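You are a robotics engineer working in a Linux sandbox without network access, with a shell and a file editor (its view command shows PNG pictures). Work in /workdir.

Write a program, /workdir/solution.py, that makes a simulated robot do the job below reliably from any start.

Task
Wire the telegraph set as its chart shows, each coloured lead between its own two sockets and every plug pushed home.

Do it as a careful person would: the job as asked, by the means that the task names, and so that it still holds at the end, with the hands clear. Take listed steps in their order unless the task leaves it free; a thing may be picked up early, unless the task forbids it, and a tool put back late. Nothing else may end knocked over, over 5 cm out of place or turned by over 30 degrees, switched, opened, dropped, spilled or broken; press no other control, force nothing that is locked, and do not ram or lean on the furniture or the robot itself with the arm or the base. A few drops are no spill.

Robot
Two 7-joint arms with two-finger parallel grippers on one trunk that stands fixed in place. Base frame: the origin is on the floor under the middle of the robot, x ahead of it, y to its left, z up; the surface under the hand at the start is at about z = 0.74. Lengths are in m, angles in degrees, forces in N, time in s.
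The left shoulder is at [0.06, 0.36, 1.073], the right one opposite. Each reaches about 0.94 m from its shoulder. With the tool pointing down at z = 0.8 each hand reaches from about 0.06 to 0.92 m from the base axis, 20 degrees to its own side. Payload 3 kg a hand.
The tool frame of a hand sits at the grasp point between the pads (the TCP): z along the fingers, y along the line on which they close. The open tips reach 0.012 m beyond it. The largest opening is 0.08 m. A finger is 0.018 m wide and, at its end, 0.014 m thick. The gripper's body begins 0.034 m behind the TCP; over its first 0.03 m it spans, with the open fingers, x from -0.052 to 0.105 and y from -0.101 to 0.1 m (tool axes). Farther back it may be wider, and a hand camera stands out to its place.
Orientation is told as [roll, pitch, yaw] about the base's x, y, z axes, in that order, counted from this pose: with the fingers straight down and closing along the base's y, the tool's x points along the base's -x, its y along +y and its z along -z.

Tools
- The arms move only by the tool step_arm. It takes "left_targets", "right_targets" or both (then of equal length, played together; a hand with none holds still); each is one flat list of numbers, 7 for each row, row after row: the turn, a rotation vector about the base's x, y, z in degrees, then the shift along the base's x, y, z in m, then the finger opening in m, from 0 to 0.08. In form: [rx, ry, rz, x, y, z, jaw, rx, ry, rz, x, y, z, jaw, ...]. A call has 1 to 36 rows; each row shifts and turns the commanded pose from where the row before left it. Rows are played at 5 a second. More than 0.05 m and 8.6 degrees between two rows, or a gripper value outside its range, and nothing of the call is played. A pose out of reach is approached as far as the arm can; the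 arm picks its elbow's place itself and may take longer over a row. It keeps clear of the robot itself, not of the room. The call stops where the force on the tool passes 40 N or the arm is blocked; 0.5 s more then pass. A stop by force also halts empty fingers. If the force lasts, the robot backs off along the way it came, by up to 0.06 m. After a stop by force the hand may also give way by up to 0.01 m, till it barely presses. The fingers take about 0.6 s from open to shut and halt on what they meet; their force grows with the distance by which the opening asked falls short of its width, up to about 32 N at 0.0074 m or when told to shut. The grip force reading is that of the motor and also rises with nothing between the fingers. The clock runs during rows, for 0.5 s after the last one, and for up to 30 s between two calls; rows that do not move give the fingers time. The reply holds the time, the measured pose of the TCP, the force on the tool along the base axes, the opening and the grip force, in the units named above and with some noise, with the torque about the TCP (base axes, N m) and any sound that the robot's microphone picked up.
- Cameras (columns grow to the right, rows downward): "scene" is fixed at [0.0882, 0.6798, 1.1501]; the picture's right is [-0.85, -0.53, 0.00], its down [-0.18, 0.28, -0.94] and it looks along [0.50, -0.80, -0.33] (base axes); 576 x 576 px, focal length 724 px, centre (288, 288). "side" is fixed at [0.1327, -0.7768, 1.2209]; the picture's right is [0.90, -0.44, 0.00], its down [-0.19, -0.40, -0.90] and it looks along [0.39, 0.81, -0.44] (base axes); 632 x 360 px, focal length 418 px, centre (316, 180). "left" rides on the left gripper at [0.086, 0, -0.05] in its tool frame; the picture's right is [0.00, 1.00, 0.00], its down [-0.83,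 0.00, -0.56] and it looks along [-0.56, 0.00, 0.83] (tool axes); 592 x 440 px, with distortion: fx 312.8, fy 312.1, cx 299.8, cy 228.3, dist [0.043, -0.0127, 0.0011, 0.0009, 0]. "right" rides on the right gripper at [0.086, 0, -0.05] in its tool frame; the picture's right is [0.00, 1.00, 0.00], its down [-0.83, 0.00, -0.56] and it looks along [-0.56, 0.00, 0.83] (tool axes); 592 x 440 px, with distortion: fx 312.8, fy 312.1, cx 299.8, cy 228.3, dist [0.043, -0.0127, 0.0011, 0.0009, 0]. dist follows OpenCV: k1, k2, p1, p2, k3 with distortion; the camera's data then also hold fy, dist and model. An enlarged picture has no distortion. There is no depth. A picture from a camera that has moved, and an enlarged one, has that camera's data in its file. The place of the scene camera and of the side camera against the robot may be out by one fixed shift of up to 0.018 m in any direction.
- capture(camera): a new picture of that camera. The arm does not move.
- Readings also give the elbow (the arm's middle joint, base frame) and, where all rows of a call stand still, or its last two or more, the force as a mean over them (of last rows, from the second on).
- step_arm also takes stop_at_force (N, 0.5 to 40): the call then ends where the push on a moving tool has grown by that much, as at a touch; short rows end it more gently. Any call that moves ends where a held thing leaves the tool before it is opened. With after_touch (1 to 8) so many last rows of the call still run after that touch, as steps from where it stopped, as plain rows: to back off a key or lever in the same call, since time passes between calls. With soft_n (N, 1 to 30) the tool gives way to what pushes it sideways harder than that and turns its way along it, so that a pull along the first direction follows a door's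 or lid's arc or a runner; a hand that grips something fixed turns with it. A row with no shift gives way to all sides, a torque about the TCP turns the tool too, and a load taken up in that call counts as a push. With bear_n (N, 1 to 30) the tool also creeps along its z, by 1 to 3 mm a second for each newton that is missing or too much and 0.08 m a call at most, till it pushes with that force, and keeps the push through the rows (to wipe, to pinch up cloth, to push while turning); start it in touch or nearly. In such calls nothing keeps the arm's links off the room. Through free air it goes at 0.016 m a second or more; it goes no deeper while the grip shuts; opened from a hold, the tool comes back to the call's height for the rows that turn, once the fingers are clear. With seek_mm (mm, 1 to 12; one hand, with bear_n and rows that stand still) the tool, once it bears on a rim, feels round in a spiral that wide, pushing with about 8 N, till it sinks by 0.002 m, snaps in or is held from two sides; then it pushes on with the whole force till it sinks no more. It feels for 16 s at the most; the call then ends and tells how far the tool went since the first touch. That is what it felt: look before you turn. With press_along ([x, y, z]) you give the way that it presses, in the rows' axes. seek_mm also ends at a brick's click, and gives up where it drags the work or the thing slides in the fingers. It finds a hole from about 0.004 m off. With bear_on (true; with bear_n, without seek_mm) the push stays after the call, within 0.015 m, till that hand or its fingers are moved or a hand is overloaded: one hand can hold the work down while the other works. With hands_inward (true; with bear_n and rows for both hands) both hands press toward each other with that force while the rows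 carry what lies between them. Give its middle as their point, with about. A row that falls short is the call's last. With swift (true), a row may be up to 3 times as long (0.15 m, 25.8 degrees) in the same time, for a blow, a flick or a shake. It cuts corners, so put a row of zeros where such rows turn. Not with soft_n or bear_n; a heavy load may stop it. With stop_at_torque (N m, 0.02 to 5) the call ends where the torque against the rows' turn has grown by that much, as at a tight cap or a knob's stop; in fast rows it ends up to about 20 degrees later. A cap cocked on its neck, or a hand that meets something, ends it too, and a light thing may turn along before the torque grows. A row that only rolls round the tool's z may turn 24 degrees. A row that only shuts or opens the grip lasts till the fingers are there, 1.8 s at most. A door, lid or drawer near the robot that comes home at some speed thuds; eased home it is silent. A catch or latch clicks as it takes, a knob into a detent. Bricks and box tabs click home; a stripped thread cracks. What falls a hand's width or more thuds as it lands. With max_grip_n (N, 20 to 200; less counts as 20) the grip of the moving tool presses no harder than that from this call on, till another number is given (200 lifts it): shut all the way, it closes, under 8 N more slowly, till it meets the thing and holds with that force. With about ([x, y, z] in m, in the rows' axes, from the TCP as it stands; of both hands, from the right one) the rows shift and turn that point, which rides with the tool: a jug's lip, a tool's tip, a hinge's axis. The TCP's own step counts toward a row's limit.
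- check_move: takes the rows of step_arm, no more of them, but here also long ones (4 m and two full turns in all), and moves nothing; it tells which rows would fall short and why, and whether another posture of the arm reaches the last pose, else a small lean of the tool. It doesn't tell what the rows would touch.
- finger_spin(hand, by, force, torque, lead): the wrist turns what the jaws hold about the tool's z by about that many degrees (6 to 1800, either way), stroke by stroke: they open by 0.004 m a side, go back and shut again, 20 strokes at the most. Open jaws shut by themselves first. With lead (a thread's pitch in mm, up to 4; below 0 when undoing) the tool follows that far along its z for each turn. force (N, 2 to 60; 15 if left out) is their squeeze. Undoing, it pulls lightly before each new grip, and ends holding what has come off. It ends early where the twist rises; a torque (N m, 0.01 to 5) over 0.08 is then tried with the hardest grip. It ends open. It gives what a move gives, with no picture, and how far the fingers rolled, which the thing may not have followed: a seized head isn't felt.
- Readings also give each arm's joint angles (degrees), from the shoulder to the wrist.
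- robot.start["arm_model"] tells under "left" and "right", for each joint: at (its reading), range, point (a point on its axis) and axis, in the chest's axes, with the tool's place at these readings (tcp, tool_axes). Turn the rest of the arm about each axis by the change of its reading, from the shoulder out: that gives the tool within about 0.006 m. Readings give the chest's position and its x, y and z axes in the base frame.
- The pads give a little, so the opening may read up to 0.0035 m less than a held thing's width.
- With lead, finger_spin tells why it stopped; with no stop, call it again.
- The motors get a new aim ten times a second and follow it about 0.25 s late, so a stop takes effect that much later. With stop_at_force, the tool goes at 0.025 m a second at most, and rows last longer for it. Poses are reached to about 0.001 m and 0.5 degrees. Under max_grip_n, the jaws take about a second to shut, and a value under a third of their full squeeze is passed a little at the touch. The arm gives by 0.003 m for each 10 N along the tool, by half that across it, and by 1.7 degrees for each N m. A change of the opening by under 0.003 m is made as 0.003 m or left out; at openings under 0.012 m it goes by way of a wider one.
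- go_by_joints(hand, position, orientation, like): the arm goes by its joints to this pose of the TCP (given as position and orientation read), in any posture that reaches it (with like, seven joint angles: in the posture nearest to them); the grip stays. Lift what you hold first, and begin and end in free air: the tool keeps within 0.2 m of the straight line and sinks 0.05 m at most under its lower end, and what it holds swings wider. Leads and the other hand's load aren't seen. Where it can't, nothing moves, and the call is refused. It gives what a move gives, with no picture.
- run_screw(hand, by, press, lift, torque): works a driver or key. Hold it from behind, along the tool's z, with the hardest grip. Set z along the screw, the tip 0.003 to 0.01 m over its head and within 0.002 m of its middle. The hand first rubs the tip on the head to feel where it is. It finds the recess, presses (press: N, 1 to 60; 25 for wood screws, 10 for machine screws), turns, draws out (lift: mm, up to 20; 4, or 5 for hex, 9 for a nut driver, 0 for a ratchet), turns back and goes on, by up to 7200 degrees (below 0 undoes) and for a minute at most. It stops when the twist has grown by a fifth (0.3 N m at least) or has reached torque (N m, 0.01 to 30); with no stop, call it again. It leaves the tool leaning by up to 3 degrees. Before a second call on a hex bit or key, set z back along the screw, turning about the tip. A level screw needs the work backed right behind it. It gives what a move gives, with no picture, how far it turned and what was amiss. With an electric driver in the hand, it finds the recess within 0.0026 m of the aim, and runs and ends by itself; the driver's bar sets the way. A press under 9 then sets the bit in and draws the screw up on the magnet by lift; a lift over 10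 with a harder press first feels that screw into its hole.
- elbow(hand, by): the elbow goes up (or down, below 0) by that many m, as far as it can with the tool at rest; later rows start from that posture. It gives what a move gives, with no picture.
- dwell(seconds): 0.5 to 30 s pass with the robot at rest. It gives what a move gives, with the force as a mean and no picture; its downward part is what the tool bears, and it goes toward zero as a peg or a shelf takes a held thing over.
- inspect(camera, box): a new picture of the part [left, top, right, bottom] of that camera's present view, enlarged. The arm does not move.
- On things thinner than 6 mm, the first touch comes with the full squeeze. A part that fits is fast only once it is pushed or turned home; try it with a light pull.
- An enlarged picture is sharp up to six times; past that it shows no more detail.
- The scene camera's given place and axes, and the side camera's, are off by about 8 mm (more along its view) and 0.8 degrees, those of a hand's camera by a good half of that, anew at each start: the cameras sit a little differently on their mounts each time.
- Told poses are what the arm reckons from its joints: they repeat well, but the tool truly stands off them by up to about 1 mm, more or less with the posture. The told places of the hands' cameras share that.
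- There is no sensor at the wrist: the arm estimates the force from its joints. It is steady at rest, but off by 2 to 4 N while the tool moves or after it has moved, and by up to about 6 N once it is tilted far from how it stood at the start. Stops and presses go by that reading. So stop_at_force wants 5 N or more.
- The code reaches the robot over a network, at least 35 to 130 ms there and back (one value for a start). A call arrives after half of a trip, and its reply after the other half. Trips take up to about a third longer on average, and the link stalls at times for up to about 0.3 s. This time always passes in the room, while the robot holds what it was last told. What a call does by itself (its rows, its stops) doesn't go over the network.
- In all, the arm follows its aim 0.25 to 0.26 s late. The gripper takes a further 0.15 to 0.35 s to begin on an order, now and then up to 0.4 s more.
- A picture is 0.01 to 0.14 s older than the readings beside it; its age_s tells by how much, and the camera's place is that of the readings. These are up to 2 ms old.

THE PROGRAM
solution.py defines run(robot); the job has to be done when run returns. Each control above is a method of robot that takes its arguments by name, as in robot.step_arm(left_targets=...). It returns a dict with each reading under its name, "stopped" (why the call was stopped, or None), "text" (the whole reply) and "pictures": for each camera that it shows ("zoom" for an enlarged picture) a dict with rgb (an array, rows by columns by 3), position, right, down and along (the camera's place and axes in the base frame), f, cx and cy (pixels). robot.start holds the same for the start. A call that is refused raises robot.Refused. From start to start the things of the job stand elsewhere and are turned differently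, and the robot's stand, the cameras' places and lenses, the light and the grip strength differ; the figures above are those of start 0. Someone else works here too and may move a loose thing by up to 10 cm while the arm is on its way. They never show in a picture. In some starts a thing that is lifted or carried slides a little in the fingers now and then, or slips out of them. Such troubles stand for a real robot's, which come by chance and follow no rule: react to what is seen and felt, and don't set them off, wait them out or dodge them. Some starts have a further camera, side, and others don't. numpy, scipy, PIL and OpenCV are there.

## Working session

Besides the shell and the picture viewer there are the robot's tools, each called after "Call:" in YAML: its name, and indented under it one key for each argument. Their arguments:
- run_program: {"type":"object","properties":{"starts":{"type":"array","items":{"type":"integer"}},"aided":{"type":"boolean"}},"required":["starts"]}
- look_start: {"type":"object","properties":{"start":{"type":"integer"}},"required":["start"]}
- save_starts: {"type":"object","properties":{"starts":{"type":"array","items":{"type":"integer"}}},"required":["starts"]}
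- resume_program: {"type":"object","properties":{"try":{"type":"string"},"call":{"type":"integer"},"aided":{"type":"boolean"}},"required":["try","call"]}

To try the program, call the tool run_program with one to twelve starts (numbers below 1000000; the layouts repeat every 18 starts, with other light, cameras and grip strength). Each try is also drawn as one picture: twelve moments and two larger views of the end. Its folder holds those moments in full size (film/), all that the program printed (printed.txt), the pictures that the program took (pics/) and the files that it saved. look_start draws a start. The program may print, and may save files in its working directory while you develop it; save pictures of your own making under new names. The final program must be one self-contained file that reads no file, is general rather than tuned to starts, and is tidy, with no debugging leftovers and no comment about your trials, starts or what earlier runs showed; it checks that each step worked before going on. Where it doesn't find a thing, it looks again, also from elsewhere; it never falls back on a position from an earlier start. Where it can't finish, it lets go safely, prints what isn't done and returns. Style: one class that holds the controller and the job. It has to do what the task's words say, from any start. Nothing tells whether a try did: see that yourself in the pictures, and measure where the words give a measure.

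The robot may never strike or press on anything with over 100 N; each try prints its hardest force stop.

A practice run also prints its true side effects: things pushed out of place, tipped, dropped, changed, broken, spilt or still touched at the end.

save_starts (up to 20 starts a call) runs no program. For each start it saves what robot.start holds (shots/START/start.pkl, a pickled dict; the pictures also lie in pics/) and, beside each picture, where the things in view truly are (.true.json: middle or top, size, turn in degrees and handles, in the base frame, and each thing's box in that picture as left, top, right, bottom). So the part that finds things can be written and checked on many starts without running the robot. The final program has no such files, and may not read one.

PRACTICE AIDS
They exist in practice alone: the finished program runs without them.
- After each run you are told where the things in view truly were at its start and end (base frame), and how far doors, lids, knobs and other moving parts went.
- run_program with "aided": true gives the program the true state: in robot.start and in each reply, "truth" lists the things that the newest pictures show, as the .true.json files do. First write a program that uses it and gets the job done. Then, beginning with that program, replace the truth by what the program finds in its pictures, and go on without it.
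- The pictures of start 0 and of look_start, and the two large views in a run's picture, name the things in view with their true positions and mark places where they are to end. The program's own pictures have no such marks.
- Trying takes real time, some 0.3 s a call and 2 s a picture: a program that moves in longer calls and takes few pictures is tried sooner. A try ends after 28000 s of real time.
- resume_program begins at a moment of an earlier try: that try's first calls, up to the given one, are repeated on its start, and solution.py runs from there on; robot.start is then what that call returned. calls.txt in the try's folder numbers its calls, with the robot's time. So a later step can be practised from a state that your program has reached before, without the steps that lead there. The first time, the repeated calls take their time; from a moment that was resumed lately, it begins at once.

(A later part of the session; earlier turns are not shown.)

```bash
cd /workdir && sed -n 1,480p src/c_class.py
```

```text
class Wiring:
    """The controller and the job.  A step that does not work out raises RuntimeError."""

    def __init__(self, robot):
        self.robot = robot
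        self.readings = robot.start
        self.opening = dict.fromkeys(SIDE, OPENING)
        self.pictures = robot.start["pictures"]
        self.shoulder, self.camera, self.mount, self.table_chroma = {}, {}, {}, {}
        for hand in SIDE:
            picture, turn = self.pictures[hand], self.turn(hand).as_matrix()
            self.camera[hand] = (picture["position"] - self.pose(hand).place) @ turn, camera_axes(picture) @ turn
            self.shoulder[hand] = np.add(robot.start["chest position"], robot.start["arm_model"][hand]["point"][0])
            self.mount[hand] = np.zeros(6)
        self.table_z = 0.74
        self.edge = None                # how far ahead the table begins
        self.table = None               # the latest map of the table
        self.set_pose = None
        self.wanted = None              # the colour that each socket is to get
        self.plugged = set()            # sockets that have their plug
        self.holding = {}               # hand: colour of the lead in it
        self.picked_at = {}             # hand: where it took that lead, or can safely put it back
        self.uppermost = None           # colour of a lead that has just been laid on top of all others
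        self.failed_grips = []
        self.catches = Counter()        # colour: how often the lead has caught on something
        self.rearranged = Counter()     # colour: how often the lead has been moved about

    # ------------------------------------------------------------------------------ moving

    def turn(self, hand):
        return Rotation.from_euler("xyz", self.readings[hand + "_orientation"], degrees=True)

    def pose(self, hand):
        _, pitch, yaw = self.readings[hand + "_orientation"]
        return Pose(np.array(self.readings[hand + "_position"]), wrist_yaw(hand, yaw), -pitch)

    def height(self, hand):
        return self.pose(hand).place[2] - self.table_z

    def rest(self, hand):
        return Pose(np.array([0.42, 0.40 * SIDE[hand], self.table_z + 0.26]), 0.0, 0.0)

    def out_of_the_way(self, hand):
        return shifted(self.rest(hand), [-0.06, 0.2 * SIDE[hand], 0.02])

    def at_height(self, pose, height):
        return shifted(pose, UP * (self.table_z + height - pose.place[2]))

    def at_set(self, ahead, left, up):
        return set_points(self.set_pose, [ahead, left, up])

    @property
    def set_yaw(self):
        return self.set_pose[3]

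    @property
    def inward(self):
        """The way in which a plug goes into the set."""
        return heading(self.set_yaw)

    def rows(self, paths, step, angle):
        """Rows that take the hands through their poses together."""
        rows = {hand: [] for hand in paths}
        poses = {hand: self.pose(hand) for hand in paths}
        turns = {hand: self.turn(hand) for hand in paths}
        for goals in zip(*paths.values()):
            changes = {hand: [b - a for a, b in zip(poses[hand], goal)] for hand, goal in zip(paths, goals)}
            count = int(max(max(np.linalg.norm(way) / step, np.hypot(yaw, tilt) / angle)
                            for way, yaw, tilt in changes.values())) + 1
            for hand, _ in product(paths, range(count)):
                poses[hand] = Pose(*(now + change / count for now, change in zip(poses[hand], changes[hand])))
                twist = (turn_of(poses[hand]) * turns[hand].inv()).as_rotvec(degrees=True)
                turns[hand] = turn_of(poses[hand])
                rows[hand].append([*twist, *(changes[hand][0] / count), self.opening[hand]])
        return rows

    @staticmethod
    def targets(rows, first=0):
        return {hand + "_targets": np.ravel(part[first:first + 36]).tolist() for hand, part in rows.items()}

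    def move(self, paths, step=0.04, guard=None):
        """Takes the hands through their poses.  With guard, a push of that size ends the move: then False."""
        rows = self.rows(paths, step, 7.5)
        options = {"stop_at_force": guard} if guard else {}
        for first in range(0, len(next(iter(rows.values()))), 36):
            self.readings = self.robot.step_arm(**self.targets(rows, first), **options)
            stopped = self.readings["stopped"]
            if stopped and "left the tool" in stopped:
                raise RuntimeError("the lead has slipped out of the fingers")
            if stopped and guard:
                return False
            if stopped:
                raise RuntimeError("the arm was stopped on its way")
        for hand, path in paths.items():
            pose = self.pose(hand)
            if np.linalg.norm(pose.place - path[-1].place) > 0.012 or abs(pose.yaw - path[-1].yaw) > 5:
                raise RuntimeError(f"the {hand} arm fell short")
        return True

    def nudge(self, hand, shift=(0.0, 0.0, 0.0), **options):
        """Shifts the commanded pose, so that a hand that bears on something pushes harder."""
        rows = [[0.0, 0.0, 0.0, *part, self.opening[hand]] for part in (shift, np.zeros(3))]
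        self.readings = self.robot.step_arm(**self.targets({hand: rows}), **options)

    def set_fingers(self, hand, opening):
        self.opening[hand] = opening
        self.nudge(hand)

    def grips_within(self, hand, widths):
        return widths[0] < self.readings[hand + "_opening"] < widths[1]

    def can_move(self, paths):
        return "fall short" not in self.robot.check_move(**self.targets(self.rows(paths, 1.0, 45.0)))["text"]

    def within_reach(self, hand, pose):
        """A quick and rough test of the arm's length and its wrist's range."""
        arm = (pose.place - 0.04 * heading(pose.yaw) - self.shoulder[hand])[:2]
        return 0.3 < np.linalg.norm(arm) < 0.785 and -200 < SIDE[hand] * (pose.yaw - yaw_of(arm)) < 150

    def rise(self, hands):
        """Draws the hands up along their fingers, out of whatever they are next to."""
        paths = {}
        for hand in hands:
            pose, missing = self.pose(hand), max(0.0, SAFE_HEIGHT - self.height(hand))
            first = shifted(pose, turn_of(pose).apply(UP) * min(missing, 0.05))
            paths[hand] = [first, shifted(first, UP * max(0.0, missing - 0.05))]
        self.move(paths)

    def touch_down(self, hand, pose, lift=0.001, least=0.0):
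        """Lowers the hand at pose till it touches, and eases off by lift, with the tips at least so high.

        Tells whether the touch came at the table or on a cable that lies flat.
        """
        self.move({hand: [self.at_height(pose, 0.06)]})
        missed = (self.move({hand: [self.at_height(pose, TIP_DROP + 0.007)]}, step=0.004, guard=8)
                  and self.move({hand: [self.at_height(pose, TIP_DROP - 0.007)]}, step=0.001, guard=6))
        touch = self.height(hand) - TIP_DROP
        self.move({hand: [self.at_height(pose, TIP_DROP + max(touch + lift, least))]})
        return touch < 0.0065 and not missed

    def park(self):
        """Brings the arms to rest, and back into the posture from which they reach best."""
        paths = {hand: [self.rest(hand)] for hand in SIDE}
        by_rows = self.can_move(paths) and self.move(paths)
        for hand in SIDE:
            if not by_rows or np.abs(self.readings[hand + "_joint angles"] - REST_POSTURE).max() > 35:
                self.readings = self.robot.go_by_joints(hand=hand, position=self.rest(hand).place.tolist(),
                                                        orientation=[0.0, 0.0, 0.0], like=REST_POSTURE.tolist())

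    # ------------------------------------------------------------------------------ looking

    def aimed(self, hand, target, distance, yaw, elevation):
        """The pose in which the hand's camera looks at target, so steeply and from so far."""
        centre, axes = self.camera[hand]
        pose = Pose(target, yaw, np.degrees(np.arcsin(-axes[2, 2])) - elevation)
        return shifted(pose, -turn_of(pose).apply(centre + distance * axes[2]))

    def look_down_on(self, targets, distance, yaw, elevation):
        """Points the hands' cameras at their targets, less steeply if the arms do not reach so far."""
        for flatter in (0, 8, 16, 24):
            paths = {hand: [self.aimed(hand, target, distance, yaw, elevation - flatter)]
                     for hand, target in targets.items()}
            if self.can_move(paths):
                break
        self.move(paths)

    def look(self, hand, box=None):
        """A view from the hand's camera, or an enlarged one of a box in its picture."""
        if box is None:
            picture = self.robot.capture(camera=hand)["pictures"][hand]
        else:
            picture = self.robot.inspect(camera=hand, box=box)["pictures"]["zoom"]
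        lens = np.array([[picture["f"], 0, picture["cx"] - 0.5],
                         [0, picture.get("fy", picture["f"]), picture["cy"] - 0.5], [0, 0, 1]])
        rgb = np.ascontiguousarray(picture["rgb"], np.uint8)
        if "dist" in picture:
            distortion = np.array(picture["dist"])
            maps = cv2.initUndistortRectifyMap(lens, distortion, None, lens, rgb.shape[1::-1], cv2.CV_32F)
            rgb = cv2.remap(rgb, *maps, cv2.INTER_LINEAR, borderMode=cv2.BORDER_REPLICATE)
        axes = camera_axes(picture)
        view = SimpleNamespace(hand=hand, rgb=rgb, lens=lens, told_centre=np.array(picture["position"]),
                               told_axes=axes, hand_turn=axes.T @ self.camera[hand][1])
        return remounted(view, self.mount[hand])

    def look_closely(self, hand, target, half_width):
        """An enlarged view that reaches half_width to either side of target."""
        picture = self.pictures[hand]
        centre, axes = self.camera[hand]
        seen = axes @ (self.turn(hand).inv().apply(target - self.pose(hand).place) - centre - self.mount[hand][:3])
        size = np.array(picture["rgb"].shape[1::-1])
        half = np.minimum(picture["f"] * half_width / seen[2] * np.array([1.0, 0.75]), size / 2)
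        middle = np.clip(picture["f"] * seen[:2] / seen[2] + [picture["cx"], picture["cy"]], half, size - half)
        return self.look(hand, [int(edge) for edge in (*(middle - half), *(middle + half))])

    # ------------------------------------------------------------------------------ the set and its chart

    def free_sockets(self):
        return [socket for socket in range(8) if socket not in self.plugged]

    def sockets_for(self, colour):
        """The sockets that still wait for a plug of this colour."""
        return [socket for socket in self.free_sockets() if self.wanted[socket] == colour]

    def sockets_with(self, colour):
        return [socket for socket in self.plugged if self.wanted[socket] == colour]

    def fit_set(self, views, reach, leeway, calibrate=False):
        """Fits the set's pose to the rings in the views, and with calibrate the cameras' mounts too.

        Gives the pose and, for each view, the sockets whose rings agree with it.
        """
        views = [remounted(view, self.mount[view.hand]) for view in views]
        rings = [find_rings(view, self.set_pose, self.free_sockets(), reach) for view in views]
        start = np.concatenate([self.set_pose, *self.mount.values(), np.zeros(3 * len(views))])
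        mount_leeway = np.repeat([0.02, 0.03], 3) * (1.0 if calibrate else 1e-4)
        scale = np.concatenate([leeway, mount_leeway, mount_leeway, np.full(3 * len(views), 0.0004)])

        def misses(x):
            values = start + x * scale
            mounts, places = dict(zip(SIDE, values[5:17].reshape(2, 6))), socket_places(values[:5])
            return [project(remounted(view, mounts[view.hand]), places[list(seen)] + jitter)
                    - np.reshape(list(seen.values()), (-1, 2))
                    for view, seen, jitter in zip(views, rings, values[17:].reshape(-1, 3))]

        def residuals(x):
            errors = np.concatenate(misses(x)).ravel() / 0.25
            return np.append(errors / (1 + errors ** 2 / 9) ** 0.25, x)

        x = least_squares(residuals, np.zeros(len(start))).x
        if calibrate:
            self.mount = dict(zip(SIDE, (start + x * scale)[5:17].reshape(2, 6)))
        agreeing = [[socket for socket, miss in zip(seen, errors) if np.linalg.norm(miss) < 1.5]
                    for seen, errors in zip(rings, misses(x))]
        return (start + x * scale)[:5], agreeing

    def search_for_set(self):
        """The set's rough pose, wherever it stands."""
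        socket_z = self.table_z + SOCKET_HEIGHT
        for hand, y, distance in (("left", 0, 0.48), ("right", -0.15, 0.48), ("left", 0.2, 0.48), ("right", 0, 0.55)):
            pose = self.aimed(hand, np.array([0.67, y, socket_z]), distance, 0.0, 42.0)
            self.move({hand: [pose], OTHER[hand]: [self.rest(OTHER[hand])]})
            match, set_pose = search_set(self.look(hand), socket_z)
            if match > 0.55:
                return set_pose
        raise RuntimeError("the telegraph set is not to be seen")

    def view_set(self, distance=0.32, yaw=0.0, elevation=45.0):
        """Both hands look at their half of the set's front."""
        self.move({hand: [self.aimed(hand, self.at_set(0, 0.16 * side, 0), distance, self.set_yaw + yaw, elevation)]
                   for hand, side in SIDE.items()})
        return [self.look(hand) for hand in SIDE]

    def calibrate(self):
        """Finds the cameras' mounts, the set's pose and the table's height, colour and edge from views all round."""
        self.mount = {hand: np.zeros(6) for hand in SIDE}
        self.set_pose = self.search_for_set()
        views = self.view_set()
        for view in views:
            patch = rectify(view, view.rgb, self.at_set(-0.14, 0.16 * SIDE[view.hand] - 0.12, -SOCKET_HEIGHT),
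                            0.002 * heading(self.set_yaw + 90), 0.002 * self.inward, (120, 60))
            self.table_chroma[view.hand] = np.median(chroma_of(patch).reshape(-1, 2), axis=0)
        for stance in ((0.25, 35.0, 42.0), (0.24, 0.0, 65.0), (0.25, -35.0, 42.0), (0.23, 0.0, 32.0)):
            views += self.view_set(*stance)
        for reach in (0.024, 0.024, 0.006):
            self.set_pose, rings = self.fit_set(views, reach, [0.03, 0.03, 0.01, 3.0, 0.5], calibrate=True)
        if min(sum(map(len, rings[0::2])), sum(map(len, rings[1::2]))) < 12:
            raise RuntimeError("too few sockets show to calibrate the cameras")
        self.table_z = socket_places(self.set_pose)[:, 2].min() - SOCKET_HEIGHT
        self.edge = self.measure_edge()

    def measure_edge(self):
        """Looks down at the table's front edge; if it does not show, only a strip before the set is trusted."""
        x = self.set_pose[0]
        targets = {hand: np.array([x - 0.14, 0.2 * side, self.table_z]) for hand, side in SIDE.items()}
        self.look_down_on(targets, 0.4, 0.0, 82.0)
        found = [find_edge(self.look(hand), np.array([x - 0.42, 0.0, self.table_z])) for hand in SIDE]
        return min((edge for edge in found if edge), default=x - 0.25)

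    def check_set(self):
        """Measures the set's pose anew, searching for it if need be, and notes sockets that do have their plug."""
        for reach, leeway in ((0.008, [0.005, 0.005, 0.002, 1.0, 0.3]), (0.022, [0.015, 0.015, 0.001, 1.5, 0.1])):
            set_pose, rings = self.fit_set(self.view_set(), reach, leeway)
            hidden = set(self.free_sockets()).difference(*rings)
            if len(hidden) < 0.4 * len(self.free_sockets()):
                self.set_pose = set_pose
                break
            found = self.search_for_set()
            if np.linalg.norm(found[:3] - self.set_pose[:3]) > 0.012 or abs(found[3] - self.set_yaw) > 2.5:
                self.set_pose = found
        if hidden:
            self.plugged |= hidden.intersection(self.plug_gaps())

    def find_chart(self):
        """Reads the chart behind the set, from other places too if the first view does not do."""
        near = "left" if self.set_pose[1] > 0 else "right"
        far = OTHER[near]
        stances = ((near, 0.0, 0.5, 0.27), (far, 0.1, 0.45, 0.25), (near, 0.15, 0.45, 0.27),
                   (far, 0.3, 0.5, 0.3), (near, 0.35, 0.5, 0.3), (near, 0.0, 0.4, 0.4))
        for hand, aside, distance, half_width in stances:
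            target = self.at_set(0.26, aside * SIDE[hand], 0.15)
            pose = self.aimed(hand, target, distance, -8.0 * SIDE[hand], 24.0)
            paths = {hand: [pose], OTHER[hand]: [self.rest(OTHER[hand])]}
            if self.can_move(paths):
                self.move(paths)
                self.wanted = read_chart(self.look_closely(hand, target, half_width), self.table_chroma[hand])
                if self.wanted:
                    return
        raise RuntimeError("the chart cannot be read")

    # ------------------------------------------------------------------------------ the table

    def masks(self, view, whole):
        """Where a view shows the set and the plugs in it, if it holds the whole set, and where no finger hides it."""
        tool = view.told_centre - view.hand_turn @ self.camera[view.hand][0]
        tips, roots = self.opening[view.hand] / 2 + np.array([0.016, 0.034])
        fingers = np.vstack([grid([-0.011, 0.011], [-tips, tips], [-0.014]),
                             grid([-0.014, 0.014], [-roots, roots], [0.03])])
        hidden = silhouette(view, tool + fingers @ view.hand_turn.T)
        on_set, on_plugged = np.zeros_like(hidden), np.zeros_like(hidden)
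        if whole:
            on_set = silhouette(view, set_points(self.set_pose, SET_CORNERS))
            for socket in self.plugged:
                on_plugged |= silhouette(view, set_points(self.set_pose, PLUG_CORNERS + [0, SOCKET_Y[socket], 0]))
        return on_set, on_plugged, 1 - hidden

    def map_table(self, views, corner, size, whole=False):
        """A map of the level plane through corner, each cell taken from the nearest camera that sees it."""
        shape = tuple(int(length / CELL) for length in size)
        layers, nearest = np.zeros(shape + (8,), np.float32), np.full(shape, np.inf)
        for view in views:
            images = (*np.moveaxis(colour_scores(view.rgb, self.table_chroma[view.hand]), -1, 0),
                      view.rgb.max(-1) / np.median(view.rgb.max(-1)), *self.masks(view, whole))
            seen = np.dstack([rectify(view, image.astype(np.float32), corner, [0, CELL, 0], [CELL, 0, 0], shape[::-1])
                              for image in images])
            aside = np.abs(corner[1] + CELL * np.arange(shape[1]) - view.centre[1])
            distance = np.where(seen[..., 7] > 0.99, aside, np.inf)
            layers[distance < nearest] = seen[distance < nearest]
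            nearest = np.minimum(distance, nearest)
        is_open = np.isfinite(nearest) & (layers[..., 5] < 0.5)
        scores = layers[..., :4] * is_open[..., None]
        padded = np.where(np.isfinite(nearest)[..., None], np.maximum(layers[..., :4], 0), np.float32(1))
        ridges = cv2.morphologyEx(padded, cv2.MORPH_TOPHAT, disc(11)) * is_open[..., None]
        labels = colour_labels(scores + THIN_BOOST * ridges)
        bulky = np.any([opened(colour_labels(scores) == colour, 9) for colour in range(len(COLOURS))], axis=0)
        return SimpleNamespace(corner=corner, open=is_open, scores=scores, labels=labels, bulky=bulky,
                               light=layers[..., 4], on_set=layers[..., 5] > 0.5, on_plugged=layers[..., 6] > 0.5)

    def survey(self, shift=(0.0, 0.0, 0.0)):
        """Maps the table from above and gives the unfinished leads that show."""
        middle = np.array([self.set_pose[0] - 0.09, self.set_pose[1] / 2, self.table_z]) + shift
        self.opening = dict.fromkeys(SIDE, 0.002)
        self.look_down_on({hand: middle + [0, 0.21 * side, 0] for hand, side in SIDE.items()}, 0.39, 0.0, 74.0)
        corner = np.array([self.set_pose[0] - 0.38, -0.62, self.table_z + BARREL_RADIUS])
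        self.table = self.map_table([self.look(hand) for hand in SIDE], corner, (0.56, 1.24), whole=True)
        self.table.labels[:cells_of(self.table, [self.edge - 0.005, 0, 0])[0][0]] = -1
        self.opening = dict.fromkeys(SIDE, OPENING)
        self.park()
        plugs = [find_plugs(self.table, colour)[:len(self.sockets_for(colour))] for colour in range(len(COLOURS))]
        self.map_obstacles(sum(plugs, []))
        return [self.describe_lead(colour, found) for colour, found in enumerate(plugs)
                if found or len(self.sockets_for(colour)) == 1]

    def map_obstacles(self, plugs):
        """Adds to the map the room that is left by the set, by its wired loops and by other things."""
        table = self.table
        pieces = pieces_of(table.labels >= 0, 7)
        on_leads = np.isin(pieces, [*(pieces[cells_of(table, plug.place)][0] for plug in plugs),
                                    *np.unique(pieces[table.on_plugged])]) & (pieces > 0)
        odd = ((table.scores.max(-1) > 0.32) | (table.light < 0.25)) & table.open & ~on_leads
        odd[:cells_of(table, [self.edge + 0.008, 0, 0])[0][0]] = False

        places = place_of(table, np.moveaxis(np.indices(odd.shape), 0, -1)) - self.set_pose[:3]
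        ahead, left = places @ self.inward, places @ heading(self.set_yaw + 90)
        table.set_room = distance_to((ahead > 0) & (np.abs(left) < BOARD_HALF_WIDTH))
        boxes = (ahead > 0) & (np.abs(left) < BOXES_HALF_WIDTH)
        table.room = distance_to(boxes | opened(odd, 9) & (table.set_room > 0.02))
        in_line = [np.abs(left - SOCKET_Y[socket]) < BARREL_RADIUS for socket in self.plugged]
        table.plug_room = distance_to((ahead > -BARREL - SLEEVE) & np.any([*in_line, ahead > 0.1], axis=0))

        loops = np.zeros(odd.shape, np.uint8)
        for colour in range(len(COLOURS)):
            if not self.sockets_for(colour):
                near = np.hypot(ahead, left - SOCKET_Y[self.sockets_with(colour)].mean()) < LEAD / 2 + 0.03
                cells = np.argwhere(opened(table.labels == colour, 3) & on_leads & near)
                ends = np.column_stack(cells_of(table, socket_places(self.set_pose)[self.sockets_with(colour)]))
                cv2.fillConvexPoly(loops, cv2.convexHull(np.vstack([cells, ends])[:, ::-1].astype(np.int32)), 1)
        table.loop_room = distance_to(loops > 0)

    def describe_lead(self, colour, plugs):
        """A lead's course and its loose ends: each with its plug, if that shows, and the best grip on that."""
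        table = self.table
        sockets = self.sockets_for(colour)
        plugs = sorted(plugs, key=lambda plug: -plug.place[1])
        anchors = [self.at_set(-BARREL - SLEEVE, SOCKET_Y[socket], 0) for socket in self.sockets_with(colour)]
        path = trace_cable(table, colour, *anchors, *(plug.place for plug in plugs))
        plugs += [None] * (len(sockets) - len(plugs))
        ends = [SimpleNamespace(plug=plug, path=course) for plug, course in zip(plugs[::-1], (path[::-1], path))]
        ends.sort(key=lambda end: -end.path[0, 1])
        margin = 0.012 if self.catches[colour] else 0.002
        for end, hand in zip(ends, SIDE):
            hands = self.hands_for(sockets[0]) if anchors else [hand]
            end.grip = end.plug and self.best_grip(self.plug_grips(colour, end.plug, hands))
            end.in_loop = table.loop_room[cells_of(table, end.path[0])][0] < 0.012
            end.cramped = not end.grip and table.set_room[cells_of(table, end.path[0])][0] < 0.112
            end.under_set = np.flatnonzero(table.set_room[cells_of(table, end.path)] < margin)
        crossing = set(table.labels[cells_of(table, np.vstack([path, (path[1:] + path[:-1]) / 2]))]) - {-1, colour}
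        return SimpleNamespace(colour=colour, ends=ends, half_wired=bool(anchors),
                               covered=[other for other in crossing if len(self.sockets_for(other)) == 2],
                               trapped=not anchors and len(ends[0].under_set) > 1)

    # ------------------------------------------------------------------------------ planning grips

    def hands_for(self, socket):
        """The hands that reach a socket, the nearer one first."""
        pose = Pose(self.at_set(-0.018, SOCKET_Y[socket], 0), self.set_yaw, TILT)
        hands = sorted(SIDE, key=lambda hand: -SIDE[hand] * pose.place[1])
        return [hand for hand in hands if self.within_reach(hand, pose)] or hands[:1]

    def room_at(self, pose):
        """The room to spare round a hand that comes down on the table at pose."""
        table, turn = self.table, turn_of(pose)
        body, camera = (cells_of(table, pose.place + turn.apply(part)) for part in (BODY, CAMERA))
        fingers = cells_of(table, spread(pose.place, pose.yaw, FINGERS))
        rooms = table.room[body], table.plug_room[camera], table.plug_room[fingers], table.set_room[fingers]
        return min(*map(np.min, rooms), pose.place[0] - self.edge) - 0.005

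    def clutter(self, table, colour, pose):
        """0 where the fingers come down on bare table, over 1 beside a loose cable, infinite where they cannot."""
        cells = cells_of(table, spread(pose.place, pose.yaw, FINGERS))
        labels = table.labels[cells]
        foreign = (labels >= 0) & (labels != colour)
        aside = np.abs(FINGERS[:, 1])
        wired = any(self.sockets_with(other) for other in set(labels[foreign & (aside < 0.022)]))
        if wired or table.bulky[cells][foreign].any() or (foreign & (aside < 0.005)).sum() > 3:
            return np.inf
        return foreign.any() + foreign.mean()

    def failures_at(self, place):
        return sum(np.linalg.norm((place - failed)[:2]) < 0.012 for failed in self.failed_grips)

    def grips(self, colour, place, yaws, hands, tilts):
        """Possible grips at a place; yaws gives each yaw its cost."""
        failures = self.failures_at(place)
        for hand, (yaw, cost), tilt in product(hands, yaws, tilts):
            pose = Pose(place, wrist_yaw(hand, yaw), tilt)
            if failures < 2 and self.within_reach(hand, pose) and self.room_at(pose) > 0:
                cost += self.clutter(self.table, colour, pose) + failures
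                if np.isfinite(cost):
                    yield Grip(cost + (TILT - tilt) / 100 - 0.2 * SIDE[hand] * place[1], hand, pose)

    def plug_grips(self, colour, plug, hands, tilts=(TILT,), cost=0.0):
        """Grips along a plug or a little aslant, which the closing fingers set right."""
        yaws = [(plug.yaw + slant, cost + abs(slant) / 60) for slant in (0, -9, 9, -18, 18)]
        return self.grips(colour, plug.place - GRIP_BEHIND * heading(plug.yaw), yaws, hands, tilts)

    def cable_grips(self, colour, path, hands):
        """Grips on bare stretches of a cable that face the start of its path, the cheaper the nearer to that."""
        for index in range(8, len(path) // 2, 2):
            along = yaw_of(path[index - 2] - path[index + 2])
            yaws = [(along + slant, index / 20 + abs(slant) / 100) for slant in (0, -20, 20, -40, 40)]
            if self.table.labels[cells_of(self.table, path[index])][0] == colour:
                yield from (grip for grip in self.grips(colour, path[index], yaws, hands, (TILT, 0.0))
                            if self.clutter(self.table, colour, grip.pose) == 0)

    def best_grip(self, grips):
        """The cheapest of these grips that the arm really gets to."""
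        for grip in sorted(grips, key=lambda grip: grip.cost)[:12]:
            if self.can_move({grip.hand: [self.at_height(grip.pose, height) for height in (SAFE_HEIGHT, TIP_DROP)]}):
                return grip
        return None

    def clearance(self, colour):
        """Map of the distance to the leads of the other colours."""
        return distance_to((self.table.labels >= 0) & (self.table.labels != colour))

    def spot_cost(self, hand, place, yaw, clearance):
        """How likely it is that this hand cannot grip a plug that is laid down at about this place."""
        pose = Pose(place, wrist_yaw(hand, yaw), TILT)
```

```bash
cd /workdir && sed -n 481,1001p src/c_class.py
```

```text
        room = self.room_at(pose)
        if room < 0 or not self.within_reach(hand, pose):
            return np.inf
        gaps = clearance[cells_of(self.table, spread(place, yaw, FINGERS))]
        margins = np.array([room, place[0] - self.edge - 0.03, gaps.min()])
        return np.exp(-margins / 0.012).sum() + 5 * np.mean(gaps == 0)

    def best_course(self, hand, options):
        """Of (cost, poses) pairs, the cheapest poses that the hand can follow."""
        for cost, poses in sorted(options, key=lambda option: option[0])[:25]:
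            if np.isfinite(cost) and self.can_move({hand: poses}):
                return poses
        raise RuntimeError("there is no place to lay the lead down")

    # ------------------------------------------------------------------------------ handling leads

    def close_on(self, hand, colour, pose, widths, least=0.0):
        """Comes down at pose and grips, with the tips at least so high; the fingers have to stop within widths."""
        if self.touch_down(hand, pose, 0.0005 if least else 0.001, least):
            self.set_fingers(hand, 0.0)
            if self.grips_within(hand, widths):
                self.holding[hand], self.picked_at[hand] = colour, pose
                return
        self.failed_grips.append(pose.place)
        self.release(hand)
        raise RuntimeError(f"the grip on the {COLOURS[colour]} lead failed")

    def pick_plug(self, colour, grip):
        """Looks at the plug once more from just above it, and takes it."""
        hand, planned = grip.hand, grip.pose
        self.move({hand: [self.at_height(planned, SAFE_HEIGHT)]})
        view = self.look_closely(hand, planned.place, 0.075)
        close = self.map_table([view], planned.place - [0.07, 0.07, 0], (0.14, 0.14))
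        plug = fit_plug(close, colour, planned.place + GRIP_BEHIND * heading(planned.yaw))
        slant = wrap(planned.yaw - plug.yaw)
        pose = planned._replace(place=plug.place - GRIP_BEHIND * heading(plug.yaw),
                                yaw=planned.yaw - slant + np.clip(slant, -18, 18))
        clutter = self.clutter(close, colour, pose)
        if plug.match < 0.6 or abs(slant) > 30 or not np.isfinite(clutter):
            self.failed_grips.append(planned.place)
            raise RuntimeError(f"the {COLOURS[colour]} plug does not lie as it seemed to")
        self.close_on(hand, colour, pose, PLUG_WIDTHS, CABLE_TOP if clutter else 0.0)

    def pick(self, colour, grip, widths):
        self.move({grip.hand: [self.at_height(grip.pose, SAFE_HEIGHT)]})
        self.close_on(grip.hand, colour, grip.pose, widths)

    def carrying(self):
        """The hands that hold a lead off the table."""
        return [hand for hand in self.holding if self.height(hand) > 0.028]

    def release(self, hand):
        self.set_fingers(hand, OPENING)
        self.holding.pop(hand, None)
        self.rise([hand])

    def lay_down(self, hand, pose):
        self.touch_down(hand, pose)
        self.release(hand)

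    def put_back(self):
        """Lays down what the hands hold where they took it, or as near to that as the lead lets them."""
        paths = {hand: [self.at_height(self.picked_at[hand], height)
                        for height in (np.clip(self.height(hand), 0.06, SAFE_HEIGHT), 0.06)]
                 for hand in self.carrying()}
        if paths and self.move(paths, guard=13):
            for hand in paths:
                self.touch_down(hand, self.picked_at[hand])
        self.let_go()

    def let_go(self):
        """Lowers whatever the hands still hold right where they are, opens them and lifts them clear."""
        for hand in self.carrying():
            self.move({hand: [self.at_height(self.pose(hand), 0.02)]}, guard=8)
        for hand in SIDE:
            if abs(self.readings[hand + "_opening"] - OPENING) > 0.004 or self.height(hand) < SAFE_HEIGHT - 0.02:
                self.release(hand)
        self.opening = dict.fromkeys(SIDE, OPENING)

    def draw(self, paths):
        """Moves a held lead, and puts it back if it catches.  A loose one that caught before is pulled harder."""
        colour = self.holding[next(iter(paths))]
        guard = 11 if self.sockets_with(colour) else min(11 + 3 * self.catches[colour], 22)
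        if not self.move(paths, guard=guard):
            self.catches[colour] += 1
            self.failed_grips += [self.picked_at[hand].place for hand in paths]
            self.put_back()
            raise RuntimeError(f"the {COLOURS[colour]} lead is caught")

    def lifted_toward(self, hand, goal, height):
        """The hand's pose at that height and a little nearer to goal, which slackens a cable that leads there."""
        pose = self.pose(hand)
        way = (goal - pose.place) * [1, 1, 0]
        return self.at_height(shifted(pose, way * 0.05 / max(np.linalg.norm(way), 0.05)), height)

    def laying_course(self, start, foot, way, length):
        """Poses that lift a lead till it hangs over foot, turn it about itself, and lay it out from there."""
        def over(distance, height, yaw):
            place = foot + max(distance, OVERHANG) * heading(yaw)
            return self.at_height(Pose(place, yaw, start.tilt), max(height, 0.04))

        return ([self.at_height(start, max(start.place[2] - self.table_z, 0.15))]
                + [over(0.0, LEAD + 0.04, yaw) for yaw in np.linspace(np.clip(start.yaw, -90, 90), way, 5)]
                + [over(distance, height, way) for distance, height in LAYING_ARC * length])

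    def lay_out(self, hand, length=LEAD):
        """Lifts a loose lead, so long behind the hand, clear of the others and lays it on top, its plugs free."""
        colour, side, start = self.holding[hand], SIDE[hand], self.pose(hand)
        clearance = self.clearance(colour)
        options = []
        for ahead, left, slant in product(np.arange(0.04, 0.22, 0.015), np.arange(0.1, 0.4, 0.015), range(-18, 19, 6)):
            foot, way = np.array([self.edge + ahead, side * left, self.table_z]), slant - 90.0 * side
            head = foot + LEAD * heading(way)
            cost = self.spot_cost(hand, foot, way + 180, clearance) + self.spot_cost(OTHER[hand], head, way, clearance)
            if np.isfinite(cost) and self.within_reach(hand, Pose(head, way, TILT)):
                dragged = self.table.loop_room[cells_of(self.table, foot + 0.05 * heading(way))][0]
                cost += np.exp(-dragged / 0.03) + abs(slant) / 200 + abs(foot[1] + head[1]) / 4
                options.append((cost, self.laying_course(start, foot, way, length)))
        self.move({OTHER[hand]: [self.out_of_the_way(OTHER[hand])]})
        course = self.best_course(hand, options)
        self.draw({hand: course[:2]})
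        self.move({hand: course[2:6]}, step=0.02)
        self.move({hand: course[6:7]}, guard=12)
        self.move({hand: course[7:]}, step=0.02)
        self.lay_down(hand, course[-1])
        self.uppermost, self.catches[colour], self.failed_grips = colour, 0, []

    def put_plug_down(self, hand, ahead=0.0):
        """Lays down a half-wired lead's free plug, so far ahead of the hand, where it can be gripped again."""
        colour, start = self.holding[hand], self.pose(hand)
        taker = self.hands_for(self.sockets_for(colour)[0])[0]
        centre = self.at_set(-0.08, SOCKET_Y[self.sockets_with(colour)[0]], 0)
        clearance = self.clearance(colour)
        options = []
        for radius, way, slant in product((0.2, 0.25, 0.29, 0.33), self.set_yaw + np.arange(80, 281, 5),
                                          range(-60, 61, 30)):
            pose = Pose(centre + (radius - ahead) * heading(way), wrist_yaw(hand, way + slant), TILT)
            cost = (self.spot_cost(hand, pose.place, pose.yaw, clearance)
                    + self.spot_cost(taker, pose.place + ahead * heading(pose.yaw), pose.yaw, clearance))
            cost += np.linalg.norm(pose.place - start.place) + abs(pose.yaw - start.yaw) / 400 + abs(slant) / 100
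            options.append((cost, [self.at_height(pose, height) for height in (SAFE_HEIGHT - 0.02, 0.06)]))
        self.move({OTHER[hand]: [self.out_of_the_way(OTHER[hand])]})
        course = self.best_course(hand, options)
        self.draw({hand: [self.lifted_toward(hand, centre, SAFE_HEIGHT - 0.02), *course]})
        self.lay_down(hand, course[-1])
        self.catches[colour], self.failed_grips = 0, []

    def tip_set(self, hand):
        """Pushes on the highest part of the set till its front edge has lifted a little off the table."""
        pose = Pose(self.at_set(*DIAL) - 0.04 * self.inward, self.set_yaw, 35.0)
        self.opening[hand] = 0.012
        self.move({hand: [self.at_height(shifted(pose, -0.04 * self.inward), SAFE_HEIGHT), pose]})
        if self.move({hand: [shifted(pose, 0.04 * self.inward)]}, step=0.002, guard=6):
            raise RuntimeError("the set is not where it seemed to be")
        self.move({hand: [shifted(self.pose(hand), 0.017 * self.inward + 0.007 * UP)]}, step=0.002, guard=30)

    def free_from_set(self, lead):
        """Draws a lead out from under the set while the other hand tips the set off it; False if it has no grip."""
        colour, grips = lead.colour, []
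        for end, hand in zip(lead.ends, SIDE):
            grips += self.cable_grips(colour, end.path[:2 * end.under_set[0]], [hand])
            for turn in (0, 180) if end.plug else ():
                plug = end.plug._replace(yaw=end.plug.yaw + turn)
                grips += self.plug_grips(colour, plug, [hand], (TILT, 0.0), end.under_set[0] / 100 - 1)
        grip = self.best_grip(grips)
        if not grip:
            return False
        hand, other = grip.hand, OTHER[grip.hand]
        self.pick(colour, grip, (CABLE_WIDTHS[0], PLUG_WIDTHS[1]))
        start = self.at_height(self.pose(hand), 0.035)
        way = max((start.place - self.set_pose[:3]) @ self.inward + 0.125, 0.05)
        try:
            self.tip_set(other)
            self.move({hand: [start, shifted(start, -way * self.inward)]}, guard=12)
            self.picked_at[hand] = self.pose(hand)
        finally:
            self.move({other: [shifted(self.pose(other), -0.025 * self.inward)]}, step=0.002)
            self.rise([other])
            self.opening[other] = OPENING
        self.put_back()
        self.catches[colour] = 0
        return True

    def rake(self, colour, end):
        """Draws a cable away from the set with the fingertips, next to a plug that the hand has no room at."""
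        depth, aside = (self.set_pose[:3] - end.path) @ self.inward, end.path @ heading(self.set_yaw + 90)
        for index in range(8, min(len(end.path), 50)):
            stretch = slice(max(0, index - 10), index + 10)
            nearest = depth[stretch][np.abs(aside[stretch] - aside[index]) < 0.018].min()
            start = Pose(end.path[index] + self.inward * (depth[index] - nearest + 0.013), self.set_yaw, 15.0)
            room = self.table.plug_room[cells_of(self.table, spread(start.place, start.yaw, FINGERS))].min()
            blocked = self.failures_at(start.place) or np.isinf(self.clutter(self.table, colour, start))
            if nearest < 0.043 or room < 0.005 or start.place[0] < self.edge + 0.08 or blocked:
                continue
            grip = self.best_grip(Grip(-side * start.place[1], hand, start) for hand, side in SIDE.items())
            if grip:
                hand, stroke = grip.hand, np.clip(0.13 - depth[index], 0.04, 0.1)
                self.opening[hand] = 0.0
                self.move({hand: [self.at_height(start, SAFE_HEIGHT)]})
                if self.touch_down(hand, start, 0.0005):
                    self.move({hand: [shifted(self.pose(hand), -stroke * self.inward)]}, guard=15)
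                    self.move({hand: [shifted(self.pose(hand), 0.008 * self.inward + 0.03 * UP)]})
                else:
                    self.failed_grips.append(start.place)
                self.rise([hand])
                self.opening[hand] = OPENING
                return True
        return False

    def take_loose(self, lead):
        """Grips a loose lead by a plug, or else by its cable, and gives the grip; or rakes it and gives None."""
        colour = lead.colour
        grip = self.best_grip(grip for end in lead.ends if end.plug
                              for grip in self.plug_grips(colour, end.plug, SIDE, (TILT, 0.0), 1.5 * end.in_loop))
        if grip:
            self.pick_plug(colour, grip)
            return grip
        gaps = distance_to(self.table.bulky & (self.table.labels != colour))
        ends = sorted(lead.ends, key=lambda end: -gaps[cells_of(self.table, end.path[0] - 0.06 * self.inward)][0])
        if any(self.rake(colour, end) for end in ends if end.cramped and not lead.half_wired):
            return None
        grip = self.best_grip(grip for end in lead.ends for grip in self.cable_grips(colour, end.path, SIDE))
        if grip:
            self.pick(colour, grip, CABLE_WIDTHS)
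        elif not any(self.rake(colour, end) for end in ends):
            raise RuntimeError(f"the {COLOURS[colour]} lead cannot be gripped anywhere")
        return grip

    def relay(self, lead):
        """Takes a lead's loose end out from among the other leads and lays it down anew."""
        grip = self.take_loose(lead)
        if not grip:
            return
        ahead = min(LEAD / 2, *(np.linalg.norm(end.path[0] - grip.pose.place) for end in lead.ends))
        if lead.half_wired:
            self.put_plug_down(grip.hand, ahead)
        else:
            self.lay_out(grip.hand, LEAD - ahead)

    # ------------------------------------------------------------------------------ plugging in

    def waiting_pose(self, socket, side=0):
        """A place above the table, in front of a socket or a hand's width to one side of it."""
        pose = Pose(self.at_set(-0.15, SOCKET_Y[socket] + 0.28 * side, 0), self.set_yaw, TILT)
        return self.at_height(pose, SAFE_HEIGHT)

    def lift_by_both_plugs(self):
        """Lifts the lead up and back, past the loops of wired leads, which slip off it and end up beneath it."""
        middle = np.clip(np.mean([self.pose(hand).place[1] for hand in SIDE]), -0.15, 0.15) - self.set_pose[1]
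        lifted, turned = {}, {}
        for hand, side in SIDE.items():
            lifted[hand] = [shifted(self.pose(hand), 0.05 * UP - 0.03 * self.inward),
                            Pose(self.at_set(-0.25, middle + 0.215 * side, 0.22), self.set_yaw + 80.0 * side, TILT)]
            turned[hand] = [Pose(self.at_set(-0.2, middle + 0.15 * side, 0.22), self.set_yaw, TILT)]
        self.draw(lifted)
        self.move(turned, step=0.025)

    def lift_by_one_plug(self, hand, socket):
        goal = self.waiting_pose(socket)
        self.move({OTHER[hand]: [self.out_of_the_way(OTHER[hand])]})
        self.draw({hand: [shifted(self.pose(hand), 0.02 * UP), self.lifted_toward(hand, goal.place, SAFE_HEIGHT), goal]})

    def held_plug(self, hand):
        """Front of the held plug's barrel and its pitch, in the hand's frame."""
        if not self.grips_within(hand, PLUG_WIDTHS):
            raise RuntimeError("the plug has slipped in the fingers")
        view = self.look_closely(hand, self.pose(hand).place - 0.008 * UP, 0.028)
        view.told_centre, view.told_axes = self.camera[hand]
        view.hand_turn = np.eye(3)
        view = remounted(view, self.mount[hand])
        front, pitch, match = fit_held_plug(view, self.table_chroma[hand], self.holding[hand])
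        if match < 0.7 or not -36 < pitch < -3 or not 0.008 < front[0] < 0.028:
            raise RuntimeError("the plug sits badly in the fingers")
        return front, pitch

    def aim_at(self, hand, socket):
        """Brings the plug before its socket and gives the socket's place as this hand's camera sees it."""
        other = OTHER[hand]
        aside = self.waiting_pose(socket, SIDE[other]) if other in self.holding else self.out_of_the_way(other)
        to_partner = SOCKET_Y[socket ^ 1] - SOCKET_Y[socket]
        first, second = (Pose(self.at_set(-0.07, SOCKET_Y[socket] + to_partner * share, 0.07), self.set_yaw, TILT)
                         for share in (0.5, -0.5))
        approach = {hand: [self.waiting_pose(socket), first], other: [aside, aside]}
        home = Pose(self.at_set(-0.01, SOCKET_Y[socket], 0.01), self.set_yaw, TILT)
        if not self.can_move({hand: [*approach[hand], home], other: [aside] * 3}):
            raise RuntimeError(f"the {hand} hand does not reach {SOCKET_NAMES[socket]}")
        for paths in (approach, {hand: [second]}):
            self.move(paths, step=0.025)
            set_pose, (rings,) = self.fit_set([self.look(hand)], 0.007, [0.002, 0.003, 0.002, 0.3, 0.1])
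            if socket in rings:
                return socket_places(set_pose)[socket]
        raise RuntimeError(f"{SOCKET_NAMES[socket]} is not to be seen")

    def inch(self, hand, distance, idle):
        """Shifts a plug in its socket, giving way to side loads that would jam it; idle is the reading without load."""
        load = self.readings[hand + "_ft_force"] - idle
        self.nudge(hand, distance * self.inward + 0.5 * ARM_GIVE * (load - load @ self.inward * self.inward))

    def push_home(self, hand, place, front):
        """Pushes the held plug into the socket at place, feeling for the hole if need be; tells if it is home."""
        idle = np.array(self.readings[hand + "_ft_force"])

        def gap():
            return (place - self.pose(hand).place - self.turn(hand).apply(front)) @ self.inward

        def push():
            return (idle - self.readings[hand + "_ft_force"]) @ self.inward

        if gap() > PIN - 0.003:
            self.move({hand: [shifted(self.pose(hand), (gap() - PIN + 0.006) * self.inward)]}, step=0.001, guard=9)
        if gap() > PIN - 0.0028:
            self.nudge(hand, bear_n=8, seek_mm=5, press_along=self.inward.tolist())
        for _ in range(16):
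            if "snap" in self.readings["text"] or gap() < -0.003 or push() > (30 if gap() < 0.009 else 16):
                break
            self.inch(hand, 0.0015, idle)
        home = "snap" in self.readings["text"] or gap() < 0.0005
        if home:
            self.nudge(hand, 0.001 * self.inward)
        self.nudge(hand, -ARM_GIVE * max(push() - 3, 0.0) * self.inward)
        return home and self.grips_within(hand, PLUG_WIDTHS)

    def insert(self, hand, socket):
        for _ in range(3):
            place = self.aim_at(hand, socket)
            front, pitch = self.held_plug(hand)
            level = Pose(place, self.set_yaw, np.clip(-pitch, 10.0, 31.0))
            tip = front + PIN * pitched(pitch)
            ready = shifted(level, -turn_of(level).apply(tip) - 0.004 * self.inward)
            approach = [shifted(ready, 0.05 * UP - 0.021 * self.inward), shifted(ready, -0.014 * self.inward), ready]
            there = self.move({hand: approach}, guard=10) and self.move({hand: [ready]}, guard=10)
            home = there and self.push_home(hand, place, front)
            back = shifted(self.pose(hand), -0.03 * self.inward)
            stuck = not home and not self.move({hand: [back]}, step=0.002, guard=13) and there
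            if home or stuck:
                self.plugged.add(socket)
                return self.release(hand)
            self.rise([hand])
        raise RuntimeError(f"the plug does not go into {SOCKET_NAMES[socket]}")

    def wire(self, lead):
        """Lifts a lead by its loose plugs and pushes them home, first the one that is the easier to reach."""
        sockets = self.sockets_for(lead.colour)
        for end in lead.ends:
            self.pick_plug(lead.colour, end.grip)
        jobs = [(end.grip.hand, socket) for end, socket in zip(lead.ends, sockets)]
        if lead.half_wired:
            self.lift_by_one_plug(*jobs[0])
        else:
            self.lift_by_both_plugs()
        self.uppermost, self.failed_grips = lead.colour, []
        for hand, socket in sorted(jobs, key=lambda job: -SIDE[job[0]] * self.at_set(0, SOCKET_Y[job[1]], 0)[1]):
            self.insert(hand, socket)

    def push_again(self, socket, gap):
        """Grips a plug that stands in its socket, so far from home, and pushes it in."""
        hand, place = self.hands_for(socket)[0], self.at_set(0, SOCKET_Y[socket], 0)
        pose = Pose(self.at_set(-gap - BARREL / 2 - GRIP_BEHIND, SOCKET_Y[socket], 0.007), self.set_yaw, TILT)
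        above = shifted(pose, 0.05 * turn_of(pose).apply(UP) - 0.01 * self.inward)
        self.move({hand: [self.at_height(above, SAFE_HEIGHT)], OTHER[hand]: [self.out_of_the_way(OTHER[hand])]})
        if self.move({hand: [above, pose]}, guard=10) and self.move({hand: [pose]}, guard=10):
            self.set_fingers(hand, 0.0)
        if not self.grips_within(hand, PLUG_WIDTHS):
            raise RuntimeError(f"the plug in {SOCKET_NAMES[socket]} cannot be gripped")
        self.push_home(hand, place, self.turn(hand).inv().apply(place - gap * self.inward - self.pose(hand).place))
        self.release(hand)

    def plug_gaps(self):
        """Looks down on the sockets; gives for each plug that shows how far it stands from its place."""
        targets = {hand: self.at_set(-0.015, 0.14 * side, 0) for hand, side in SIDE.items()}
        self.look_down_on(targets, 0.27, self.set_yaw, 80.0)
        gaps = {}
        for (hand, target), sockets in zip(targets.items(), (range(4), range(4, 8))):
            close = self.map_table([self.look_closely(hand, target, 0.15)], target - [0.12, 0.16, 0], (0.24, 0.32))
            for socket in sockets:
                home = self.at_set(-BARREL / 2, SOCKET_Y[socket], 0)
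                plug = fit_plug(close, self.wanted[socket], home - 0.003 * self.inward)
                if plug.match > 0.6 and abs(wrap(plug.yaw - self.set_yaw)) < 15:
                    gaps[socket] = (home - plug.place) @ self.inward
        return gaps

    def check_plugs(self):
        """Gives the plugs that stand out of the row, each with its gap, and notes the sockets that are empty."""
        gaps = self.plug_gaps()
        if len(gaps) < 5:
            self.set_pose = self.search_for_set()
            gaps = self.plug_gaps()
        if len(gaps) < 5:
            raise RuntimeError("too few plugs show to check them")
        slope, offset, *_ = theilslopes(list(gaps.values()), SOCKET_Y[list(gaps)], method="joint")
        self.set_pose = self.set_pose + [*(-offset * self.inward), np.degrees(slope), 0.0]
        if len(gaps) < 8:
            for view in self.view_set():
                self.plugged -= set(find_rings(view, self.set_pose, set(range(8)) - set(gaps), 0.007))
        gaps = {socket: gap - offset - slope * SOCKET_Y[socket] for socket, gap in gaps.items()}
        return {socket: gap for socket, gap in gaps.items() if gap > 0.0016}

    # ------------------------------------------------------------------------------ the job

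    def exposure(self, lead, other):
        """How many of a lead's loose plugs the other lead would be likely to cover once it is wired."""
        ys = SOCKET_Y[np.equal(self.wanted, other.colour)]
        depth, half_width = (CABLE - np.ptp(ys)) / 2 + 0.06, np.ptp(ys) / 2 + 0.015
        arc = np.linspace(0, np.pi, 30)
        loop = np.column_stack([-depth * np.sin(arc) ** 0.5, ys.mean() + half_width * np.cos(arc), 0 * arc])
        gaps = [np.linalg.norm((set_points(self.set_pose, loop) - end.path[0])[:, :2], axis=1) for end in lead.ends]
        return np.exp(-(np.min(gaps, axis=1) / 0.05) ** 2).sum()

    def is_ready(self, lead):
        """Whether a lead can be lifted by its plugs as it lies, without getting entangled."""
        grips = [end.grip for end in lead.ends]
        if not all(grips) or lead.trapped or self.catches[lead.colour]:
            return False
        if lead.half_wired:
            return True
        free = lead.colour == self.uppermost or not (lead.covered or any(end.in_loop for end in lead.ends))
        return free and np.linalg.norm(grips[0].pose.place - grips[1].pose.place) > 0.36

    def urgency(self, lead, leads):
        """Sort key of the leads: those that must come early go first, then those with the least in their way."""
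        ready, uppermost, moves = self.is_ready(lead), lead.colour == self.uppermost, self.rearranged[lead.colour]
        early = 15 * lead.half_wired + 9 * (uppermost and ready)
        if not self.plugged and moves < 3:
            early += 40 * lead.trapped + 7 * any(end.cramped for end in lead.ends)
        covered = 0 if uppermost else len(lead.covered)
        trouble = sum(end.grip.cost if end.grip else 1.5 for end in lead.ends) + 2 * (not ready)
        harm = sum(self.exposure(other, lead) - self.exposure(lead, other) for other in leads if other is not lead)
        return 10 * covered + trouble + harm + 3 * max(0, moves - 3) - early

    def find_leads(self):
        """Surveys the table, from other places too if a plug does not show; gives the leads in their order."""
        surveys = []
        for shift in ((0, 0, 0), (0.08, 0, 0.04), (-0.06, 0, 0.08)):
            leads = self.survey(shift)
            missing = len(self.free_sockets()) - sum(end.plug is not None for lead in leads for end in lead.ends)
            surveys.append((missing, self.table, leads))
            if not missing:
                break
        _, self.table, leads = min(surveys, key=lambda survey: survey[0])
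        if not leads:
            raise RuntimeError("the remaining leads are not to be seen")
        return sorted(leads, key=lambda lead: self.urgency(lead, leads))

    def next_lead(self):
        """Takes one step on one lead."""
        lead = self.find_leads()[0]
        if self.is_ready(lead):
            self.wire(lead)
        else:
            self.rearranged[lead.colour] += 1
            if not (lead.trapped and self.free_from_set(lead)):
                self.relay(lead)

    def step(self):
        """Does the next thing that needs doing; tells whether the job is done."""
        if self.edge is None:
            self.calibrate()
        if not self.wanted:
            self.find_chart()
        if self.free_sockets():
            self.check_set()
        if self.free_sockets():
            self.next_lead()
            return False
        proud = self.check_plugs()
        for socket, gap in proud.items():
            self.push_again(socket, gap)
        return not proud and not self.free_sockets()

    def hoist(self, hand):
        """Lifts a lead just before the table's edge, on which an end that hangs over it would catch."""
        place = self.pose(hand).place
        back = Pose(np.array([self.edge + 0.025, place[1], place[2]]), 0.0, TILT)
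        paths = {hand: [back, self.at_height(back, LEAD + 0.04)]}
        self.move({OTHER[hand]: [self.out_of_the_way(OTHER[hand])]})
        if self.can_move(paths):
            self.move(paths, guard=15)

    def stow(self):
        """After a setback, lays down a lead that hangs from one hand so that it can be taken again."""
        lost = [hand for hand in self.holding if self.readings[hand + "_opening"] < CABLE_WIDTHS[0]]
        for hand in lost:
            self.release(hand)
        if self.carrying():
            self.rise(self.carrying())
        if len(self.holding) == 1 and self.carrying():
            (hand, colour), = self.holding.items()
            if self.sockets_with(colour):
                self.put_plug_down(hand)
                return
            if lost:
                self.hoist(hand)
            self.lay_out(hand)

    def attempt(self, action):
        """What the action gives, or None after a setback."""
        try:
            return action()
        except (RuntimeError, ValueError, IndexError, cv2.error, self.robot.Refused) as trouble:
            print(f"setback: {trouble}")
            return None

    def run(self):
        for _ in range(MOST_STEPS):
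            done = self.attempt(self.step)
            if done is None:
                for tidying in (self.stow, self.put_back, self.let_go, self.park):
                    self.attempt(tidying)
            elif done:
                break
        self.attempt(self.park)
        if done:
            print("all four leads are wired as the chart shows, and every plug is home")
        elif self.free_sockets():
            print("not done; sockets without a plug:", [SOCKET_NAMES[socket] for socket in self.free_sockets()])
        else:
            print("not done; not every plug was seen to be home")


def run(robot):
    Wiring(robot).run()
```

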